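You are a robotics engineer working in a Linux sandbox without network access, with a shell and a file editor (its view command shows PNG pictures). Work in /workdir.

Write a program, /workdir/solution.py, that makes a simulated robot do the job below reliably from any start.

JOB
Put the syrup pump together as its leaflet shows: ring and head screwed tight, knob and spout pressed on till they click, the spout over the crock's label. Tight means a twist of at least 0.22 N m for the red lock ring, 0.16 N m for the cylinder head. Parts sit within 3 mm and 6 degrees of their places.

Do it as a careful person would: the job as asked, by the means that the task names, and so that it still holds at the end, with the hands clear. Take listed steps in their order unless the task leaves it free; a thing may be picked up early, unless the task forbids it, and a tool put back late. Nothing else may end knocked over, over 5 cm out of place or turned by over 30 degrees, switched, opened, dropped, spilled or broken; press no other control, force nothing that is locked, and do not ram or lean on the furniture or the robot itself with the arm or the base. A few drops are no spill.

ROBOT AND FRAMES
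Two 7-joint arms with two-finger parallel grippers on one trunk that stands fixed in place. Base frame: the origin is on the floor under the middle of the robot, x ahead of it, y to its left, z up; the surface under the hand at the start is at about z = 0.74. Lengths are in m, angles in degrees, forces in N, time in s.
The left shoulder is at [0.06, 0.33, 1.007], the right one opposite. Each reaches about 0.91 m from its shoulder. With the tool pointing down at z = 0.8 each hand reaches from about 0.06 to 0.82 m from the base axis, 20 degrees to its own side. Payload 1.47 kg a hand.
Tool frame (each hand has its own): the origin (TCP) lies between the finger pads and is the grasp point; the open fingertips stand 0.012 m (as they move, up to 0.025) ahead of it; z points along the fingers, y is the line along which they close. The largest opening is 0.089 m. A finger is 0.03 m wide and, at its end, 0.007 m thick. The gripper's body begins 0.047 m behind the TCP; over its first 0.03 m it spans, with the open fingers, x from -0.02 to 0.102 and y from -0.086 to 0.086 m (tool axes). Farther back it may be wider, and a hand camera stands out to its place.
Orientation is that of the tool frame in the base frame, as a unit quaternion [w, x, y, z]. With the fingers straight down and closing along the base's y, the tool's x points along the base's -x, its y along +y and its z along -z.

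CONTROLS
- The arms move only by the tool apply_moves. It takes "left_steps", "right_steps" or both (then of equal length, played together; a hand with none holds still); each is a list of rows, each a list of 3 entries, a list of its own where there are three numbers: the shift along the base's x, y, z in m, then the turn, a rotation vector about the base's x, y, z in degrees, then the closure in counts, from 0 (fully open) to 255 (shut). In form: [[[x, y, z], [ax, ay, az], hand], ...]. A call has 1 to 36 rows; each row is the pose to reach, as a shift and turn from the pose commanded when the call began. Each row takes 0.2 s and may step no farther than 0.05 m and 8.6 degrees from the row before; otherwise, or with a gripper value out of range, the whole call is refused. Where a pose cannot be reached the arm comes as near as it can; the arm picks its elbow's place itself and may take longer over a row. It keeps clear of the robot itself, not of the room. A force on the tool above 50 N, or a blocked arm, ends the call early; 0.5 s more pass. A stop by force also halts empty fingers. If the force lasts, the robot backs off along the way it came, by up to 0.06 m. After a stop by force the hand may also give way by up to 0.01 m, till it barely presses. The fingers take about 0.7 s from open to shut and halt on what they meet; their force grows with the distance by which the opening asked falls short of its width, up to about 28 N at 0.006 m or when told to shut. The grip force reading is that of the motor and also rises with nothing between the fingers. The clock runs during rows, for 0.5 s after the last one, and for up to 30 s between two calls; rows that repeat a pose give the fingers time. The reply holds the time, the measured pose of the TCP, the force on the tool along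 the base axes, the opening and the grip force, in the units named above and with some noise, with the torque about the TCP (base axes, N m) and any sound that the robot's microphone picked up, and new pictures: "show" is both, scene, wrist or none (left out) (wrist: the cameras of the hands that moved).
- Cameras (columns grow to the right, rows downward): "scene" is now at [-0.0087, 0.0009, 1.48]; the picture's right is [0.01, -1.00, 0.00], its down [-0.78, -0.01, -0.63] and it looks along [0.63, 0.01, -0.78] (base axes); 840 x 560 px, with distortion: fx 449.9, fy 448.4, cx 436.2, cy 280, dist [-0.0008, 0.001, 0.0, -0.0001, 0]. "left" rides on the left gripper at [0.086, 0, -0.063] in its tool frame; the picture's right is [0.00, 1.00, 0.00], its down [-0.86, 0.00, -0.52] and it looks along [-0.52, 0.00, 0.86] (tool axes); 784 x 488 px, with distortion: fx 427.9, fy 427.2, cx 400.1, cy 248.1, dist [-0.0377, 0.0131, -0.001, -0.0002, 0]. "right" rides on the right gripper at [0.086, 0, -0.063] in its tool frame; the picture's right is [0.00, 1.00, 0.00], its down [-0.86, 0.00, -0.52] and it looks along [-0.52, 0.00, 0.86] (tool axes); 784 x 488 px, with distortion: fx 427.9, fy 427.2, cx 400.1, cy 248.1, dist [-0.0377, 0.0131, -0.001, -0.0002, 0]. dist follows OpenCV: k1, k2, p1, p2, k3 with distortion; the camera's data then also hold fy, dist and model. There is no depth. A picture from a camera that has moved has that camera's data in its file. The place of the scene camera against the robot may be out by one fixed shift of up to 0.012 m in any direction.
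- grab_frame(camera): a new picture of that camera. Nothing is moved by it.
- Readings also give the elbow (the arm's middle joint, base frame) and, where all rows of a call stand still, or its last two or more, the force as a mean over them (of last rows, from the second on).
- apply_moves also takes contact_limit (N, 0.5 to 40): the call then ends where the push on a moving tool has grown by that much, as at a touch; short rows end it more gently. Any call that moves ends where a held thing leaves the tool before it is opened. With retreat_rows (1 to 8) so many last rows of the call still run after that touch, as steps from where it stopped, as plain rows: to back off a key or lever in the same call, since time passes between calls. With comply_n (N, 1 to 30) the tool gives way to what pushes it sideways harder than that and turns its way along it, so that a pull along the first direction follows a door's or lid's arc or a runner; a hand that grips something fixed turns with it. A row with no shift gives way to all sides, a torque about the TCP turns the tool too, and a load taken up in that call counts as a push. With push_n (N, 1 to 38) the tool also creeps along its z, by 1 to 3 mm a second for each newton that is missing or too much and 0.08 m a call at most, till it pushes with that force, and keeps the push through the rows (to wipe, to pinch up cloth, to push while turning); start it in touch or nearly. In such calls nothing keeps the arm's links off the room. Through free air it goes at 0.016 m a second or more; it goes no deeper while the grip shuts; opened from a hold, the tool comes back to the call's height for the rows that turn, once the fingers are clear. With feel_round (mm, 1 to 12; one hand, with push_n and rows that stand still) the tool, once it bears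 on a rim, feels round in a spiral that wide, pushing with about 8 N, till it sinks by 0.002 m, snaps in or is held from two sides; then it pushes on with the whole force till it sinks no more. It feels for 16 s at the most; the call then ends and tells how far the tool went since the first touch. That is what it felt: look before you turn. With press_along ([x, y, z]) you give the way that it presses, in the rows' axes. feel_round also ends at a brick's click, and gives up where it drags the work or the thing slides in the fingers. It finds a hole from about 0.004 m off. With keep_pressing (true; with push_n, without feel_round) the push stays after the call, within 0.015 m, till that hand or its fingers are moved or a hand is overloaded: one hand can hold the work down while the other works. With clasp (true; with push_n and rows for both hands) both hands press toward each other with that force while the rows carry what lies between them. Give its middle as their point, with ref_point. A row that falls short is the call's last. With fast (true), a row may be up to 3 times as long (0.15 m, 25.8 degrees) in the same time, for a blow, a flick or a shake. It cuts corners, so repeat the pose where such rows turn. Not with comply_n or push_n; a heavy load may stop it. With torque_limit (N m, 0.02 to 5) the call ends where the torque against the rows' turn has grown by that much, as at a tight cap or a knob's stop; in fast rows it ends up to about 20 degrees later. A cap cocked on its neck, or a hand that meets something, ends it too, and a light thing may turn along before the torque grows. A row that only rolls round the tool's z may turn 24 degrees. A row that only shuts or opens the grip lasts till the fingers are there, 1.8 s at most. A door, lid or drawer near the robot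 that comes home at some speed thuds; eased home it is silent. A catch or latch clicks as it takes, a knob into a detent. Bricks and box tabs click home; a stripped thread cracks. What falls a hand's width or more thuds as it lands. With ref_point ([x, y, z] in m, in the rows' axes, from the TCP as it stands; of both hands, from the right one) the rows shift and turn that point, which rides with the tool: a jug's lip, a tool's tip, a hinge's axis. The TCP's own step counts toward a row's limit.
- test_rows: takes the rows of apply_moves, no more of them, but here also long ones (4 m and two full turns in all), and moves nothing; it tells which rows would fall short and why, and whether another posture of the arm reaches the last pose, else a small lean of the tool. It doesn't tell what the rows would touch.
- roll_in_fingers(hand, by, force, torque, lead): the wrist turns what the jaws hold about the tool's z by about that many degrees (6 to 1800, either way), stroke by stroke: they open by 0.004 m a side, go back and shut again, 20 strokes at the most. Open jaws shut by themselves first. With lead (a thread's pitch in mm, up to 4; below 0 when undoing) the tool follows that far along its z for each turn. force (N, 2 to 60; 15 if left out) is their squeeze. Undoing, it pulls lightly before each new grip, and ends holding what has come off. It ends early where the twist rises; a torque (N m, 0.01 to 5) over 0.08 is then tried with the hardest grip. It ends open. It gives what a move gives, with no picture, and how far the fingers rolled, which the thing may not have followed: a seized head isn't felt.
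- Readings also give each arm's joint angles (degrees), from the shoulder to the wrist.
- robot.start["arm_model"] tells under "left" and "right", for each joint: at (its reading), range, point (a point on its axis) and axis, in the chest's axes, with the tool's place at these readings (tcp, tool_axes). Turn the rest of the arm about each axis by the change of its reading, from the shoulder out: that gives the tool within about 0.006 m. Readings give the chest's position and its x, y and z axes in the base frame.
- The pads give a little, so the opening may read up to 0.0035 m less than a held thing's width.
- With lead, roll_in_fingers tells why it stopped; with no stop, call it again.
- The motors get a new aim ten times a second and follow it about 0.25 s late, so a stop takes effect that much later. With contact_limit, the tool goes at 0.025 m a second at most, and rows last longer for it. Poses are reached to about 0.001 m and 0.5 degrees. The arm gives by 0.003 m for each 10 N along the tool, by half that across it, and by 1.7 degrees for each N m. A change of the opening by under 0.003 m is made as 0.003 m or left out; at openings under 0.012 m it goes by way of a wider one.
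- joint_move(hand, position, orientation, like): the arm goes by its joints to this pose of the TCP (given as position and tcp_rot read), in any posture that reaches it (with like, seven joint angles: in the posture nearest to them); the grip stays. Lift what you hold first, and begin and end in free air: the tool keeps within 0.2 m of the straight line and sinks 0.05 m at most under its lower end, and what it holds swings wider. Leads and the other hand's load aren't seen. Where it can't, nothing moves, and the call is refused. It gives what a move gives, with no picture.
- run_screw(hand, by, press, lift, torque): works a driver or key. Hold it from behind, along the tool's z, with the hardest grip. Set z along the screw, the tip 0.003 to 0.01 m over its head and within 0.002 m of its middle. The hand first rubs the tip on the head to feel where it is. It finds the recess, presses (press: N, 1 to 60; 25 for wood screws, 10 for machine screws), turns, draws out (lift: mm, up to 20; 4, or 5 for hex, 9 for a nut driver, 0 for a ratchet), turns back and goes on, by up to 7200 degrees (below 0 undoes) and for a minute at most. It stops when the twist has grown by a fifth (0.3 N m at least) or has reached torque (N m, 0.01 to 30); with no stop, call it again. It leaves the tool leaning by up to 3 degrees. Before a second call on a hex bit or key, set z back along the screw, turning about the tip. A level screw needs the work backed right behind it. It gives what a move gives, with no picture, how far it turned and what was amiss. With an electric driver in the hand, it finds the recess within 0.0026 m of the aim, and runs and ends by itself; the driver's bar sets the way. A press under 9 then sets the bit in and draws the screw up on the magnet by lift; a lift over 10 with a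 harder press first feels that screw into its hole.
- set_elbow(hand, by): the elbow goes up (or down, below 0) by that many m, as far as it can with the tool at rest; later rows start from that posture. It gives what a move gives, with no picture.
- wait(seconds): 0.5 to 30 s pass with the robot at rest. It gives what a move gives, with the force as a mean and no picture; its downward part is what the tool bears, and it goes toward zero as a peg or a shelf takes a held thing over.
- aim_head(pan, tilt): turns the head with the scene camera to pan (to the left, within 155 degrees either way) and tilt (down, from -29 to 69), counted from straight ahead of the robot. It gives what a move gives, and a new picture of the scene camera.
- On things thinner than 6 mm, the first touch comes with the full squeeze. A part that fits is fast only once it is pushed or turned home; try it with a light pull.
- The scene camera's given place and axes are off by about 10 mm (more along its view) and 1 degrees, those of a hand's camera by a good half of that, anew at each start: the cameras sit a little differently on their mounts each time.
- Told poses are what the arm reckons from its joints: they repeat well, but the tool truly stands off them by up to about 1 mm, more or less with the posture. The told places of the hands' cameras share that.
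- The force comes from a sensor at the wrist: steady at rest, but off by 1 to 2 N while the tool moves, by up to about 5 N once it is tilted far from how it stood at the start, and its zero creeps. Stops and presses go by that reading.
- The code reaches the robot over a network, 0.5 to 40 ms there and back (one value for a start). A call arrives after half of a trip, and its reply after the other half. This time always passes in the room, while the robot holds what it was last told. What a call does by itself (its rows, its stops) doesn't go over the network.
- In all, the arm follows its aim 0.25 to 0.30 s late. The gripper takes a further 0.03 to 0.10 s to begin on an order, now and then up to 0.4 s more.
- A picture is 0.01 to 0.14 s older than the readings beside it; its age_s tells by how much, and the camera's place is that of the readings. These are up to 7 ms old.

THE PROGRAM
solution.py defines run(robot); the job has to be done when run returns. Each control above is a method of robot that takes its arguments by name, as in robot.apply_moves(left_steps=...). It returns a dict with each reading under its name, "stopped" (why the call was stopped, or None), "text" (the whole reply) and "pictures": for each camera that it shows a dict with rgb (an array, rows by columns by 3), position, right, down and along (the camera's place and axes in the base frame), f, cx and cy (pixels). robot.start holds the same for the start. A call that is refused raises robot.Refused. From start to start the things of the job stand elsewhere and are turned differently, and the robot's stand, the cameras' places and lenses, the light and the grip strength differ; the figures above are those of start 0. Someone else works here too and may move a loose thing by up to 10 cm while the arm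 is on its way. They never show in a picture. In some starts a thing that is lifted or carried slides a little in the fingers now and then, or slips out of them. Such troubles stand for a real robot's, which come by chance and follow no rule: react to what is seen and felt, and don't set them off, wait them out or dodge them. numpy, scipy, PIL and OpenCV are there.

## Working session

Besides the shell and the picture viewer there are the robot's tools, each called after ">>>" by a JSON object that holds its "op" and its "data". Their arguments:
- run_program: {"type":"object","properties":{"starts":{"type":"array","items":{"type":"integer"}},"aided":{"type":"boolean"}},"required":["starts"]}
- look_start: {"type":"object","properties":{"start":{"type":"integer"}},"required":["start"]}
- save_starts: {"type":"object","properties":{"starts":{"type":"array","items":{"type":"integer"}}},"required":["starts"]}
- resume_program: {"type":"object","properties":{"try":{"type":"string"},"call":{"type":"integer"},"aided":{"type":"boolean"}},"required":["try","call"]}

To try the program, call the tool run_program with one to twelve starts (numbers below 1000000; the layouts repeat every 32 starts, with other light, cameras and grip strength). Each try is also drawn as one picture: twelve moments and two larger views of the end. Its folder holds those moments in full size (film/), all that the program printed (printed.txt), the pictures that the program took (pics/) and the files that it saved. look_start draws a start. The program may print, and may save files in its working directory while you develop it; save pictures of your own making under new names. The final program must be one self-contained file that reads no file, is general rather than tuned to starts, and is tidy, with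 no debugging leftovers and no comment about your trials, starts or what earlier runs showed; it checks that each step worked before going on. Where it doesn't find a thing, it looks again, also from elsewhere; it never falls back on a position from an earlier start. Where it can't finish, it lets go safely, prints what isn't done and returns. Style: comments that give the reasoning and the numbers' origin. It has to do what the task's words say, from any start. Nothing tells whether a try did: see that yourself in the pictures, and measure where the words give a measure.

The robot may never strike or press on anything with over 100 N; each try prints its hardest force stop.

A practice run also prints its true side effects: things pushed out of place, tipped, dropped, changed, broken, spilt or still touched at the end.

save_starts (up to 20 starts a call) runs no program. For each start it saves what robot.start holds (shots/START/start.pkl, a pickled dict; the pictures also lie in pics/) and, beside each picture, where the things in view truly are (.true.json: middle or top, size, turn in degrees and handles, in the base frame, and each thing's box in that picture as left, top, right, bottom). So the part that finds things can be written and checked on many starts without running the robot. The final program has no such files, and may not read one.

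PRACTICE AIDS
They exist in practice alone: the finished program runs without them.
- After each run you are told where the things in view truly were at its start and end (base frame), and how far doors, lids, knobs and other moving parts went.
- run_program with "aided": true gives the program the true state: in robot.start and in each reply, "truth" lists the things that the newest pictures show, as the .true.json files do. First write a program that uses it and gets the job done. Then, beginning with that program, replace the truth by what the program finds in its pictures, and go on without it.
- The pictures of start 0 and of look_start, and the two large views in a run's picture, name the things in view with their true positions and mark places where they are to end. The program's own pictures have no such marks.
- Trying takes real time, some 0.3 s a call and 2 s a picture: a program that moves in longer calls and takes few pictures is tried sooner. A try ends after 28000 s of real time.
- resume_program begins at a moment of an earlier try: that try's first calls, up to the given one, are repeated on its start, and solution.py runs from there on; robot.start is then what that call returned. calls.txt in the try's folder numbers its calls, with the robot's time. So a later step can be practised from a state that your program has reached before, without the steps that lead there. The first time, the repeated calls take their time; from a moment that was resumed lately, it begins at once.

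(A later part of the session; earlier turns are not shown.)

>>> {"op": "run_program", "data": {"starts": [332,315,318,306], "aided": true}}

```text
start 332: the program ran to its end; ended at 494 s after 288 calls; force stops 0; side effects: none; picture: runs/063_start332/film.png
truly, at the start (base frame, m): syrup crock middle [0.424, 0.056, 0.79], turned -90.0 degrees; pump body middle [0.43, 0.202, 0.804], turned -88.0 degrees; crock cover middle [0.46, 0.328, 0.748], turned -95.0 degrees; large valve ball middle [0.273, 0.137, 0.749], turned 62.0 degrees; small valve ball middle [0.468, -0.111, 0.754], turned 143.0 degrees; pump spring middle [0.564, 0.159, 0.775], turned -15.0 degrees; plunger middle [0.476, -0.274, 0.774], turned 174.0 degrees; portion collar middle [0.319, -0.214, 0.754], turned 91.0 degrees; portion collar middle [0.248, -0.048, 0.752], turned -36.0 degrees; red lock ring middle [0.285, 0.206, 0.746], turned -90.0 degrees; cylinder head middle [0.291, 0.347, 0.748], turned 7.0 degrees; pump knob middle [0.584, 0.03, 0.753], turned 83.0 degrees; pump spout middle [0.686, -0.184, 0.752], turned 163.0 degrees; syrup pump leaflet middle [0.745, 0.112, 0.873], turned -89.0 degrees; drying board middle [0.388, -0.121, 0.754], turned -91.0 degrees; black roller middle [0.475, -0.306, 0.765], turned -90.0 degrees
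truly, at the end (base frame, m): syrup crock middle [0.426, 0.056, 0.79], turned -90.0 degrees; pump body middle [0.427, 0.055, 0.81], turned -92.0 degrees; crock cover middle [0.426, 0.055, 0.848], turned -91.0 degrees; large valve ball middle [0.273, 0.137, 0.749], turned 62.0 degrees; small valve ball middle [0.468, -0.111, 0.754], turned 143.0 degrees; pump spring middle [0.564, 0.159, 0.775], turned -15.0 degrees; plunger middle [0.476, -0.274, 0.774], turned 174.0 degrees; portion collar middle [0.319, -0.214, 0.754], turned 91.0 degrees; portion collar middle [0.248, -0.048, 0.752], turned -36.0 degrees; red lock ring middle [0.467, 0.054, 0.849], turned -102.0 degrees; cylinder head middle [0.291, 0.347, 0.748], turned 7.0 degrees; pump knob middle [0.584, 0.03, 0.753], turned 83.0 degrees; pump spout middle [0.686, -0.184, 0.752], turned 163.0 degrees; drying board middle [0.388, -0.121, 0.754], turned -91.0 degrees; syrup pump leaflet middle [0.745, 0.112, 0.873], turned -89.0 degrees; brass thumb nut middle [0.28, -0.542, 0.748], turned -90.0 degrees
pump body: it slipped out of the fingers

start 315: the program ran to its end; ended at 554 s after 338 calls; force stops 0; side effects: none; picture: runs/063_start315/film.png
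truly, at the start (base frame, m): syrup crock middle [0.694, -0.036, 0.79], turned -98.0 degrees; pump body middle [0.63, 0.095, 0.804], turned -93.0 degrees; crock cover middle [0.693, 0.225, 0.748], turned -93.0 degrees; large valve ball middle [0.561, -0.097, 0.749], turned 162.0 degrees; small valve ball middle [0.489, -0.066, 0.746], turned -169.0 degrees; pump spring middle [0.64, -0.368, 0.774], turned -88.0 degrees; plunger middle [0.634, -0.17, 0.795], turned -124.0 degrees; portion collar middle [0.546, -0.021, 0.746], turned 142.0 degrees; portion collar middle [0.431, -0.127, 0.746], turned -112.0 degrees; red lock ring middle [0.482, 0.113, 0.746], turned 135.0 degrees; cylinder head middle [0.509, 0.278, 0.748], turned 64.0 degrees; pump knob middle [0.613, -0.239, 0.761], turned 115.0 degrees; pump spout middle [0.591, -0.295, 0.775], turned -90.0 degrees; drying board middle [0.615, -0.23, 0.754], turned -90.0 degrees; crumb pan middle [0.5, -0.5, 0.749], turned -90.0 degrees; black roller middle [0.675, -0.406, 0.765], turned -90.0 degrees
truly, at the end (base frame, m): syrup crock middle [0.669, 0.022, 0.79], turned -106.0 degrees; pump body middle [0.668, 0.023, 0.81], turned -107.0 degrees; crock cover middle [0.668, 0.023, 0.848], turned -107.0 degrees; large valve ball middle [0.561, -0.097, 0.749], turned 162.0 degrees; small valve ball middle [0.489, -0.066, 0.746], turned -169.0 degrees; pump spring middle [0.64, -0.368, 0.774], turned -88.0 degrees; plunger middle [0.634, -0.17, 0.795], turned -124.0 degrees; portion collar middle [0.546, -0.021, 0.746], turned 142.0 degrees; portion collar middle [0.431, -0.127, 0.746], turned -112.0 degrees; red lock ring middle [0.706, 0.011, 0.849], turned -145.0 degrees; cylinder head middle [0.509,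 0.278, 0.748], turned 64.0 degrees; pump knob middle [0.613, -0.239, 0.761], turned 115.0 degrees; pump spout middle [0.591, -0.295, 0.775], turned -90.0 degrees; syrup pump leaflet middle [0.956, -0.003, 0.873], turned -97.0 degrees; drying board middle [0.615, -0.23, 0.754], turned -90.0 degrees; crumb pan middle [0.5, -0.5, 0.749], turned -90.0 degrees

start 318: the program ran to its end; ended at 413 s after 243 calls; force stops 0; side effects: none; picture: runs/063_start318/film.png
truly, at the start (base frame, m): syrup crock middle [0.57, 0.11, 0.79], turned -90.0 degrees; pump body middle [0.581, 0.226, 0.804], turned -91.0 degrees; crock cover middle [0.645, 0.387, 0.748], turned -89.0 degrees; large valve ball middle [0.385, 0.177, 0.749], turned 38.0 degrees; pump spring middle [0.408, -0.184, 0.754], turned 92.0 degrees; plunger middle [0.522, -0.19, 0.795], turned -35.0 degrees; portion collar middle [0.599, -0.01, 0.754], turned 144.0 degrees; portion collar middle [0.599, -0.075, 0.754], turned -166.0 degrees; red lock ring middle [0.386, -0.096, 0.746], turned 162.0 degrees; cylinder head middle [0.48, 0.389, 0.748], turned -45.0 degrees; pump knob middle [0.723, 0.03, 0.76], turned 2.0 degrees; pump spout middle [0.416, 0.087, 0.752], turned 98.0 degrees; drying board middle [0.577, -0.098, 0.754], turned -89.0 degrees; crumb pan middle [0.45, -0.35, 0.749], turned -90.0 degrees; black roller middle [0.625, -0.255, 0.765], turned -90.0 degrees; red roller middle [0.625, -0.317, 0.765], turned -90.0 degrees
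truly, at the end (base frame, m): syrup crock middle [0.571, 0.11, 0.79], turned -90.0 degrees; pump body middle [0.571, 0.109, 0.81], turned -91.0 degrees; crock cover middle [0.572, 0.109, 0.848], turned -91.0 degrees; large valve ball middle [0.385, 0.177, 0.749], turned 38.0 degrees; pump spring middle [0.408, -0.184, 0.754], turned 92.0 degrees; plunger middle [0.522, -0.19, 0.795], turned -35.0 degrees; portion collar middle [0.599, -0.01, 0.754], turned 144.0 degrees; portion collar middle [0.599, -0.075, 0.754], turned -166.0 degrees; red lock ring middle [0.611, 0.108, 0.849], turned -77.0 degrees; cylinder head middle [0.48, 0.389, 0.748], turned -45.0 degrees; pump knob middle [0.723, 0.03, 0.76], turned 2.0 degrees; pump spout middle [0.416, 0.087, 0.752], turned 98.0 degrees; syrup pump leaflet middle [0.875, 0.069, 0.873], turned -79.0 degrees; drying board middle [0.577, -0.098, 0.754], turned -89.0 degrees; brass thumb nut middle [0.43, -0.492, 0.748], turned -90.0 degrees; brass thumb nut middle [0.43, -0.554, 0.748], turned -90.0 degrees

start 306: the program ran to its end; ended at 404 s after 244 calls; force stops 0; side effects: none; picture: runs/063_start306/film.png
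truly, at the start (base frame, m): syrup crock middle [0.567, 0.072, 0.79], turned -94.0 degrees; pump body middle [0.648, 0.205, 0.804], turned -91.0 degrees; crock cover middle [0.664, 0.347, 0.748], turned -85.0 degrees; large valve ball middle [0.454, 0.177, 0.749], turned -38.0 degrees; small valve ball middle [0.596, -0.087, 0.754], turned -121.0 degrees; pump spring middle [0.723, -0.266, 0.754], turned -173.0 degrees; plunger middle [0.562, -0.002, 0.79], turned 167.0 degrees; portion collar middle [0.468, -0.241, 0.75], turned 132.0 degrees; red lock ring middle [0.393, 0.086, 0.746], turned -42.0 degrees; cylinder head middle [0.503, 0.265, 0.748], turned -102.0 degrees; pump knob middle [0.388, -0.017, 0.753], turned 39.0 degrees; pump spout middle [0.562, -0.19, 0.775], turned -87.0 degrees; drying board middle [0.582, -0.124, 0.754], turned -87.0 degrees
truly, at the end (base frame, m): syrup crock middle [0.568, 0.071, 0.79], turned -94.0 degrees; pump body middle [0.569, 0.072, 0.81], turned -96.0 degrees; crock cover middle [0.569, 0.072, 0.848], turned -95.0 degrees; large valve ball middle [0.454, 0.177, 0.749], turned -38.0 degrees; small valve ball middle [0.596, -0.087, 0.754], turned -121.0 degrees; pump spring middle [0.723, -0.266, 0.754], turned -173.0 degrees; plunger middle [0.562, -0.001, 0.79], turned 167.0 degrees; portion collar middle [0.468, -0.241, 0.75], turned 132.0 degrees; portion collar middle [0.687, 0.051, 0.746], turned 96.0 degrees; red lock ring middle [0.608, 0.068, 0.849], turned -63.0 degrees; cylinder head middle [0.503, 0.265, 0.748], turned -102.0 degrees; pump knob middle [0.388, -0.017, 0.753], turned 39.0 degrees; pump spout middle [0.561, -0.19, 0.774], turned -86.0 degrees; drying board middle [0.582, -0.124, 0.754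], turned -87.0 degrees; syrup pump leaflet middle [0.889, 0.013, 0.873], turned -86.0 degrees; brass thumb nut middle [0.43, -0.542, 0.748], turned -90.0 degrees
```

```bash
cd /workdir && for s in 332 315 318 306; do echo == $s; sed -n '/== lock ring/,$p' runs/063_start$s/log.txt | grep -E "bearing|turn|push|twist|TROUBLE|STOP" | tail -16 | cut -c1-130; done
```

```text
== 332
220 353s/68   bearing w55 2.7 left pad[ 0.  0. 16.] pick hd59 ln0 place hd59 ln0
235 378s/68     turn False 19 left -0 z0.8746 [ 0.1  0.2 -0.4] [-0.01  0.01 -0.01] wound 0
239 390s/68     turn False 19 left -0 z0.8734 [-1.2 -0.1 -0.1] [-0.01 -0.02  0.  ] wound 150
243 402s/68     turn False 19 left 0 z0.8730 [0.2 0.  0.1] [-0.06 -0.03  0.03] wound 300
247 413s/68     turn False 19 left 0 z0.8720 [-0.2  0.3 -0.3] [ 0.02 -0.03  0.01] wound 450
251 425s/69     turn False 19 left -0 z0.8707 [ 0.   0.3 -0.2] [-0.04 -0.01  0.  ] wound 600
255 436s/69     turn False 19 left 0 z0.8703 [-0.5 -0.4  0. ] [-0.05 -0.04  0.  ] wound 750
259 447s/69     turn False 12 left 0 z0.8692 [-1.4 -0.4  0.1] [-0.06 -0.04  0.  ] wound 900
263 455s/69     push 11 [0.467 0.055 0.87 ] [-3.5  2.3 11.7]
264 460s/69     turn False 20 left -0 z0.8693 [-0.6  2.5  9.5] [0.08 0.21 0.03] wound 990
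269 469s/69     push 11 [0.468 0.054 0.869] [-3.5  2.5 11.3]
270 472s/69     turn True 20 left -26 z0.8689 [-0.4  0.1 -0.2] [ 0.05 -0.11 -0.05] wound 1049
274 479s/69     push 11 [0.467 0.055 0.869] [-3.9  3.7 12.1]
275 480s/69     twist 0.29 [-2.9  1.2 11.3]
276 481s/69     twist 0.34 [-4.3  2.1 11.3]
277 482s/69     twist 0.41 [-3.8  1.7 11.3]
== 315
279 438s/71     turn False 16 left 0 z0.8774 [-0.7 -0.4  0.2] [ 0.06 -0.03  0.04] wound 120
283 449s/71     turn False 16 left -0 z0.8767 [-0.2  0.1  0. ] [-0.04  0.03  0.02] wound 240
287 459s/71     turn False 16 left 0 z0.8768 [-0.8  0.   0.2] [ 0.03 -0.03  0.02] wound 360
291 470s/71     turn False 16 left -0 z0.8752 [-0.4 -0.1  0. ] [ 0.01 -0.08  0.03] wound 480
295 480s/71     turn False 16 left 0 z0.8746 [-0.8  0.2 -0.1] [-0.01 -0.06  0.04] wound 600
299 491s/71     turn False 16 left 0 z0.8749 [-1.   0.   1.8] [ 0.02 -0.02  0.03] wound 720
303 502s/71     turn False 16 left 0 z0.8738 [-1.   0.1  0. ] [ 0.03 -0.02  0.04] wound 840
307 510s/71     turn False 4 left -0 z0.8738 [ 0.9 -0.4  0.2] [-0.04 -0.02  0.  ] wound 960
311 516s/71     push 11 [0.706 0.011 0.873] [-4.2  1.7 10.4]
312 521s/71     turn False 20 left -0 z0.8724 [-3.5  1.8  9.8] [ 0.09 -0.03  0.04] wound 990
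318 530s/71     push 11 [0.707 0.012 0.873] [-4.6  2.4 10.7]
319 533s/71     turn True 20 left -26 z0.8733 [-1.8  0.2  0.4] [-0.01 -0.07  0.01] wound 1049
323 539s/71     push 11 [0.706 0.012 0.873] [-3.9  2.  10.5]
324 540s/71     twist 0.22 [-1.7  1.3  9.7]
325 541s/71     twist 0.19 [-0.3  0.9  8.9]
326 542s/71     twist 0.41 [-1.6  1.   9.6]
== 318
175 273s/51   bearing w55 2.7 left pad[ 0.  0. 16.] pick hd60 ln0 place hd60 ln0
190 298s/52     turn False 19 left 0 z0.8747 [-0.1 -0.1  0.5] [-0.01  0.05  0.02] wound 0
194 309s/52     turn False 19 left 0 z0.8741 [-0.1  0.1  0.6] [-0.04  0.03 -0.01] wound 150
198 321s/52     turn False 19 left -0 z0.8725 [-0.2  0.   0.1] [-0.02 -0.01  0.01] wound 300
202 332s/52     turn False 19 left 0 z0.8722 [ 0.1 -0.1  0.2] [0.   0.04 0.  ] wound 450
206 344s/52     turn False 19 left -0 z0.8715 [0.6 0.3 0.1] [-0.02  0.06 -0.01] wound 600
210 355s/52     turn False 19 left 0 z0.8700 [ 0.2 -0.4 -0.1] [0.01 0.01 0.04] wound 750
214 366s/52     turn False 12 left -0 z0.8705 [0.2 0.4 0.3] [-0.06  0.1   0.01] wound 900
218 373s/52     push 11 [0.611 0.11  0.87 ] [-3.9  2.4 12.1]
219 378s/52     turn False 20 left -0 z0.8697 [-0.9  2.5  9.5] [0.06 0.34 0.03] wound 990
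225 389s/52     push 11 [0.61 0.11 0.87] [-2.9  1.3 11.8]
226 392s/52     turn True 20 left -25 z0.8696 [-0.7  0.4  0.9] [ 0.02  0.08 -0.02] wound 1049
230 398s/53     push 11 [0.61  0.11  0.869] [-2.4  0.9 10.2]
231 399s/53     twist 0.29 [-4.1  1.5 11.8]
232 400s/53     twist 0.38 [-4.4  2.3 12.2]
== 306
175 269s/50   bearing w55 2.7 left pad[ 0.  0. 16.] pick hd-109 ln0 place hd-109 ln0
190 293s/50     turn False 19 left -0 z0.8750 [-0.5  0.2  0.3] [ 0.   -0.04  0.  ] wound 0
194 304s/50     turn False 19 left 0 z0.8735 [-0.4 -0.4  0.2] [ 0.02 -0.06  0.  ] wound 150
198 316s/50     turn False 19 left 0 z0.8734 [-0.3 -0.3  0.2] [ 0.03 -0.04  0.01] wound 300
202 327s/50     turn False 19 left 0 z0.8722 [-0.5 -0.1  0.3] [ 0.02 -0.03  0.  ] wound 450
206 339s/50     turn False 19 left 0 z0.8712 [-0.8 -0.9  0.1] [ 0.02 -0.05  0.01] wound 600
210 350s/51     turn False 19 left 1 z0.8710 [0.  0.3 3.2] [ 0.   -0.02  0.02] wound 750
215 361s/51     turn False 12 left -0 z0.8700 [-0.9 -0.4  0.1] [ 0.02 -0.03  0.  ] wound 900
219 368s/51     push 11 [0.609 0.068 0.87 ] [-4.3  1.7 11.4]
220 373s/51     turn False 20 left -0 z0.8695 [ 0.9 -0.1  8.5] [0.07 0.23 0.03] wound 990
225 381s/51     push 11 [0.61  0.068 0.87 ] [-4.3  1.6 11.3]
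226 384s/51     turn True 20 left -25 z0.8695 [-0.6  1.3  0.9] [ 0.03 -0.01 -0.06] wound 1049
230 390s/51     push 11 [0.61  0.069 0.87 ] [-4.8  2.1 11.6]
231 391s/51     twist 0.13 [-2.8  1.4 10.2]
232 392s/51     twist 0.34 [-1.3  0.5  8.8]
233 392s/51     twist 0.42 [-2.1  0.9  9.4]
```

```bash
cd /workdir && cat src/00_head.py src/10_geom.py; sed -n 1,260p src/30_view.py
```

```text
"""Puts the syrup pump together, in the order of its leaflet."""
from copy import copy
from dataclasses import dataclass, replace
from functools import cached_property, lru_cache
from itertools import product

import cv2
import numpy as np
from numpy.lib.stride_tricks import sliding_window_view
from scipy import ndimage
from scipy.spatial import ConvexHull
from scipy.spatial.transform import Rotation

# ---------------------------------------------------------------------------------------------
# Poses (4 x 4 matrices; lengths in m, angles in degrees)
# ---------------------------------------------------------------------------------------------

MM = 0.001
X, Y, Z = np.eye(3)
DOWN = np.diag([-1.0, 1.0, -1.0])  # fingers straight down, the camera on the robot's side


def norm(v):
    return np.linalg.norm(v, axis=-1)


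def unit(v):
    v = np.asarray(v, float)
    return v / np.maximum(norm(v), 1e-12)[..., None]


def turn(axis, degrees):
    """Rotation matrix (one for each angle, if several are given) about an axis."""
    return Rotation.from_rotvec(np.multiply.outer(np.radians(degrees), axis)).as_matrix()


def turn_vector(rotation):
    return Rotation.from_matrix(rotation).as_rotvec(degrees=True)


def turn_onto(a, b):
    """The shortest rotation that takes direction a to direction b."""
    return Rotation.align_vectors([unit(b)], [unit(a)])[0].as_matrix()


def angle_between(a, b):
    return np.degrees(np.arccos(np.clip(np.sum(unit(a) * unit(b), -1), -1, 1)))


def wrapped(degrees):
    return (degrees + 180) % 360 - 180


def pose(rotation=np.eye(3), place=(0, 0, 0)):
    place = np.asarray(place, float)
    out = np.zeros(np.broadcast_shapes(rotation.shape[:-2], place.shape[:-1]) + (4, 4))
    out[..., :3, :3], out[..., :3, 3], out[..., 3, 3] = rotation, place, 1
    return out


def inverse(frame):
    return np.linalg.inv(frame)


def carry(frame, points):
    """Points given in a frame (or in each of several), seen from the frame's parent."""
    points = np.asarray(points, float)
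    place = frame[..., :3, 3] if points.ndim == 1 else frame[..., None, :3, 3]
    return points @ np.swapaxes(frame[..., :3, :3], -1, -2) + place


def shifted(frame, by):
    return pose(frame[..., :3, :3], frame[..., :3, 3] + by)


def raised(frame, millimetres):
    return shifted(frame, np.multiply.outer(millimetres, MM * Z))


def turned(frame, rotation, about):
    """A frame turned about a point, both given in its parent."""
    return pose(rotation, about - rotation @ about) @ frame


def swing(start, end):
    """The turn from one frame to another, as a vector in degrees."""
    return turn_vector(end[..., :3, :3] @ np.swapaxes(start[..., :3, :3], -1, -2))


def near(frame, other, distance, degrees):
    return (norm((frame - other)[..., :3, 3]) < distance) & (norm(swing(frame, other)) < degrees)


def line(start, end, step):
    """Poses on the straight way to another, at most a step and 8 degrees (one row) apart."""
    shift, by = (end - start)[:3, 3], swing(start, end)
    shares = np.linspace(0, 1, int(max(norm(shift) / step, norm(by) / 8)) + 2)[1:]
    return pose(turn(by, shares) @ start[:3, :3], start[:3, 3] + np.outer(shares, shift))


def heading(frame):
    """How far a frame's x axis is turned about the vertical."""
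    return np.degrees(np.arctan2(frame[..., 1, 0], frame[..., 0, 0]))


def lean(frame):
    return angle_between(frame[..., :3, 2], Z)


# ---------------------------------------------------------------------------------------------
# Pictures, and fitting shapes to their edges
# ---------------------------------------------------------------------------------------------

BEARINGS = 8  # directions into which edges are sorted


def told_camera(picture):
    axes = np.transpose([picture['right'], picture['down'], picture['along']])
    return pose(Rotation.from_matrix(axes).as_matrix(), picture['position'])


def sample(image, pixels):
    return cv2.remap(image, pixels.astype(np.float32), None, cv2.INTER_CUBIC)


def disc(radius):
    return cv2.getStructuringElement(cv2.MORPH_ELLIPSE, (2 * int(radius) + 1,) * 2)


class View:
    """A picture, freed of distortion, with the pose of its camera."""

    def __init__(self, picture, camera, tool=None, opening=None, grey=(1, 1, 1)):
        self.focal = np.array([picture['f'], picture['fy']])
        self.centre = np.array([picture['cx'], picture['cy']])
        lens = np.vstack([np.c_[np.diag(self.focal), self.centre], Z])
        self.rgb = cv2.undistort(picture['rgb'], lens, np.asarray(picture['dist'], float))
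        self.camera, self.eye, self.tool, self.grey = camera, camera[:3, 3], tool, np.float32(grey)
        self.open = np.pad(np.ones(np.array(self.rgb.shape[:2]) - 10, np.uint8), 5)
        self.screens = []  # (shape, pose) that are known to hide what is behind them
        if tool is not None:
            for box in finger_boxes(opening):
                self.blind(carry(tool, box_corners(box)), 3)

    def from_tool(self):
        """The same view in the frame of the tool, where a held thing stands still."""
        view = copy(self)
        view.camera = inverse(self.tool) @ self.camera
        view.eye = view.camera[:3, 3]
        return view

    def blind(self, points, margin):
        """Leaves out the part of the picture that these points span, and some pixels round it."""
        hull = cv2.convexHull(self.project(points).astype(np.int32))
        cv2.fillConvexPoly(self.open, hull, 0)
        cv2.polylines(self.open, [hull], True, 0, 2 * margin)

    def project(self, points):
        local = (points - self.eye) @ self.camera[:3, :3]
        return local[..., :2] / np.maximum(local[..., 2:], 0.01) * self.focal + self.centre

    def scale(self, points):
        """Pixels for each metre across the view, at these points."""
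        return self.focal[0] / np.maximum((points - self.eye) @ self.camera[:3, 2], 0.01)

    def at(self, image, pixels):
        """The values of an image of this view at the nearest pixels."""
        index = np.clip(pixels + 0.5, 0, np.array(self.open.shape[::-1]) - 1).astype(int)
        return image[index[..., 1], index[..., 0]]

    def sees(self, points, others=()):
        """Which points are in the picture, and hidden by none of the other (shape, pose)."""
        seen = np.array(self.at(self.open, self.project(points)), bool)
        for shape, frame in [*others, *self.screens]:
            back = inverse(frame)
            seen[seen] = ~shape.hides(carry(back, points[seen]), carry(back, self.eye))
        return seen

    def across(self, points, directions):
        """The normals, in the picture, of edges that run in these directions."""
        along = self.project(points + directions * 1e-4) - self.project(points)
        return unit(along)[:, ::-1] * [1, -1]

    def outline(self, shape, frame, others=()):
        """The visible edges of a shape: points, normals in the picture and lengths in pixels."""
        rows = shape.edges(carry(inverse(frame), self.eye))
        rows = rows[self.sees(carry(frame, rows[:, :3]), others)]
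        points, directions = carry(frame, rows[:, :3]), rows[:, 3:6] @ frame[:3, :3].T
        ends = self.project(points + directions * rows[:, 6:])
        return points, self.across(points, directions), norm(ends - self.project(points))

    def rates(self, points, normals, about):
        """Pixels that edges move for a turn (degrees) about a point and for a shift (mm)."""
        slope = np.sum(normals * (self.project(points) - self.centre) / self.focal, 1)
        shift = np.c_[normals, -slope] @ self.camera[:3, :3].T * self.scale(points)[:, None]
        return np.c_[np.radians(np.cross(points - about, shift)), shift * MM]

    @cached_property
    def gradient(self):
        """Change per pixel of each colour, to the right and downward.

        The square root evens out the contrast between dark and bright parts of the picture.
        """
        image = np.sqrt(cv2.GaussianBlur(self.rgb.astype(np.float32), (0, 0), 0.7) + 8) * 23
        return [cv2.Scharr(image, -1, *order) / 32 for order in ((1, 0), (0, 1))]

    @cached_property
    def grain(self):
        """The gradient that noise alone gives; most of any picture is plain surface."""
        return np.quantile(norm(self.gradient[0][::4, ::4]), 0.4) + 0.2

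    @cached_property
    def hsv(self):
        """Hue, saturation and brightness, with the camera's colour cast taken out."""
        even = cv2.GaussianBlur(self.rgb, (0, 0), 1) * (self.grey.min() / self.grey)
        return cv2.cvtColor(even.astype(np.uint8), cv2.COLOR_RGB2HSV)

    def coloured(self, colour):
        """Which pixels have a colour."""
        (first, last), saturation, brightness = colour
        table = np.median(self.hsv[::8, ::8, 2])
        low, high = np.c_[[0, 180], np.multiply(saturation, 255), np.multiply(brightness, table)]
        hues = np.uint8((2 * np.arange(256) - first) % 360 <= last - first)
        return cv2.inRange(self.hsv, low, high) & cv2.LUT(self.hsv[..., 0], hues)

    @cached_property
    def bearings(self):
        """For each bearing of an edge, how clearly (0 to 100) one runs there; at half size."""
        right, down = self.gradient
        xx, xy, yy = (np.einsum('ijk,ijk->ij', a, b)
                      for a, b in ((right, right), (right, down), (down, down)))
        angles = np.linspace(0, np.pi, BEARINGS, endpoint=False, dtype=np.float32)
        across = np.sqrt([abs(xx * c * c + xy * 2 * c * s + yy * s * s)
                          for c, s in zip(np.cos(angles), np.sin(angles))])
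        clear = np.maximum(across - 1.5 * np.roll(across, BEARINGS // 2, 0) - 1.5 * self.grain, 0)
        clear = (100 * clear / (clear + 3)).astype(np.uint8)
        return np.array([cv2.dilate(edges, disc(1))[::2, ::2] for edges in clear])

    def crossings(self, points, normals, radius, signs=0):
        """The edges that each normal crosses within a radius, in half-pixel steps along it.

        Gives their exact offsets and how clear they are (0 to 1; 0 where there is none). With
        a sign, only an edge counts that gets brighter that way along the normal.
        """
        offsets = np.arange(-np.ceil(radius) - 0.5, np.ceil(radius) + 0.6, 0.5)
        pixels = self.project(points)[:, None] + offsets[:, None] * normals[:, None]
        right, down = (sample(part, pixels) for part in self.gradient)
        nx, ny = normals.T[..., None, None]
        across = right * nx + down * ny
        strength = norm(across)
        clear = np.maximum(strength - 1.5 * norm(right * ny - down * nx) - 1.5 * self.grain, 0)
        clear *= across.sum(-1) * np.reshape(signs, (-1, 1)) >= 0
        before, here, after = strength[:, :-2], strength[:, 1:-1], strength[:, 2:]
        peak = (here > before) & (here >= after)
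        finer = (before - after) / np.minimum(before - 2 * here + after, -1e-6) / 4
        return offsets[1:-1] + finer * peak, (clear / (clear + 5))[:, 1:-1] * peak

    def edges_near(self, points, normals, radius, signs=0):
        """Offset (pixels) and clearness of the likeliest edge along each normal."""
        offsets, clear = self.crossings(points, normals, radius, signs)
        best = np.arange(len(points)), np.argmax(clear * np.exp(-(offsets / radius) ** 2), 1)
        return offsets[best], clear[best]


def best_step(rates, weights, offsets, clear, stiffness, moved, starts):
    """The change of a pose that brings most of its edges onto crossings, and what it scores.

    Rims and chamfers give parallel edges on which a fit can stick, so it is run from many starts
    at once. They are spread so that they move the edges about as far as crossings are known.
    """
    count, width = clear.shape
    nearest = ndimage.distance_transform_edt(clear < 0.1, sampling=(width, 1),
                                             return_distances=False, return_indices=True)
    own = nearest[0] == np.arange(count)[:, None]
    offsets, clear = offsets[tuple(nearest)], clear[tuple(nearest)] * own
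    squares = (rates[:, :, None] * rates[:, None]).reshape(count, -1)
    mean_square = (weights @ squares).reshape(6, 6) / weights.sum()
    spread = np.linalg.inv(np.diag(stiffness) + mean_square / (width / 12) ** 2)
    steps = np.random.default_rng(0).normal(size=(starts, 6)) @ np.linalg.cholesky(spread).T
    steps[0] = 0
    for tolerance in np.geomspace(max(width / 12, 1), 0.8, 8):
        moves = steps @ rates.T
        at = np.arange(count), np.clip(2 * moves + width / 2, 0, width - 1).astype(int)
        misses = (offsets[at] - moves) ** 2 + tolerance ** 2
        fits = weights * clear[at] * tolerance ** 2 / misses
        scores = fits.sum(1) - (moved + steps) ** 2 @ stiffness
        square = ((fits / misses) @ squares).reshape(-1, 6, 6) + np.diag(stiffness)
        pull = (fits / misses * offsets[at]) @ rates - stiffness * moved
        steps = np.linalg.solve(square, pull[..., None])[..., 0]
    best = np.argmax(scores)
    return steps[best], fits[best].sum()


def fit(shape, guess, views, slack, reach=6, others=(), axes=np.eye(3), pivot=None):
    """Moves a shape until its edges lie on those of the views. Gives the pose and the match.

    slack is the expected error of the guess about (degrees) and along (mm) the given axes, at
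    the pivot; reach is how far (mm) edges are looked for. The match is the share of the outline
    that lies on a clear edge.
    """
    frame, moved, match = guess, np.zeros(6), 0
    stiffness = 1 / np.square(slack, dtype=float)
    for distance, starts in ((reach, 60), (reach / 2, 30), (0.7, 1)):
        about = carry(frame, shape.middle if pivot is None else pivot)
        outlines = [(view, *view.outline(shape, frame, others)) for view in views]
        outlines = [outline for outline in outlines if len(outline[1])]
        if not outlines:
            return guess, 0
        radius = np.clip(max(o[0].scale(about) for o in outlines) * distance * MM, 3, 40)
        # Errors along an edge go together: some 8 pixels of it count as one measurement.
        rows = [(view.rates(points, normals, about) @ np.kron(np.eye(2), axes), lengths / 8,
                 *view.crossings(points, normals, radius))
                for view, points, normals, lengths in outlines]
        rates, weights, offsets, clear = map(np.concatenate, zip(*rows))
        step, found = best_step(rates, weights, offsets, clear, stiffness, moved, starts)
        moved += step
        frame = shifted(turned(frame, turn(axes @ step[:3], 1), about), axes @ step[3:] * MM)
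        match = found / (weights.sum() + 4)
    return frame, match


# The straight edges that outline a finger for its own camera, in mm from the middle of the
# pad's end (x, y outward, z): two ends, and the side on which the background lies.
FINGER_EDGES = np.array([[[15.85, 7.0, -15.0], [15.85, 7.0, -5.0], [1, 1, 0]],
                         [[-14.75, 0.15, -21.0], [-14.75, 0.15, -6.0], [-1, -1, 0]],
                         [[-10.0, 0.2, -1.05], [10.0, 0.2, -1.05], [0, -1, 1]],
                         [[15.3, 2.2, -1.7], [15.3, 6.0, -1.7], [1, 0, 1]],
                         [[7.75, 14.0, -33.0], [7.75, 14.0, -20.0], [1, 1, 0]]]) * MM


def camera_in_tool(shots):
    """Where a hand's camera truly sits, from (picture, opening) of its own black fingers.

    Gives that pose and the share of the fingers' edges that were found where it puts them.
    """
    count = 12
    line = np.linspace(FINGER_EDGES[:, 0], FINGER_EDGES[:, 1], count, axis=1).reshape(-1, 3)
    directions = np.repeat(unit(FINGER_EDGES[:, 1] - FINGER_EDGES[:, 0]), count, 0)
    outside = np.repeat(FINGER_EDGES[:, 2], count, 0)

    def finger_edges(camera):
        for picture, opening in shots:
            view = View(picture, camera)
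            for side in np.array([[1, 1, 1], [1, -1, 1]]):
                points = (line + [0, opening / 2, fingertip(opening)]) * side
                normals = view.across(points, directions * side)
                away = view.project(points + outside * side) - view.project(points)
                yield view, points, normals * np.sign(np.sum(normals * away, 1))[:, None]

    # The camera may be 15 mm off: first try all shifts for dark inside and bright outside.
    shifts = np.mgrid[-18:18:25j, -18:18:25j, -18:18:25j].reshape(3, -1).T * MM
    contrast = 0
    for view, points, normals in finger_edges(CAMERA):
        light = np.log(cv2.GaussianBlur(view.rgb.max(2), (0, 0), 1.5) + 10.0)
        pixels = view.project(points[::2] - shifts[:, None])
        step = view.at(light, pixels + 5 * normals[::2]) - view.at(light, pixels - 5 * normals[::2])
        contrast = contrast + np.tanh(2 * step).sum(1)
    camera = shifted(CAMERA, shifts[np.argmax(contrast)])
    for radius in (7, 5, 4, 3, 2, 2):
        rows = [np.c_[view.rates(points, normals, camera[:3, 3]),
                      np.transpose(view.edges_near(points, normals, radius, 1))][view.sees(points)]
                for view, points, normals in finger_edges(camera)]
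        rates, offsets, clear = np.split(np.vstack(rows), [6, 7], 1)
        weights = clear ** 2 / np.hypot(0.25 * radius, offsets)
        step = -np.linalg.lstsq(rates * weights, offsets * weights, rcond=None)[0][:, 0]
        camera = shifted(turned(camera, turn(step[:3], 1), camera[:3, 3]), step[3:] * MM)
    return camera, np.mean((clear > 0.3) & (abs(offsets) < 0.7))
```

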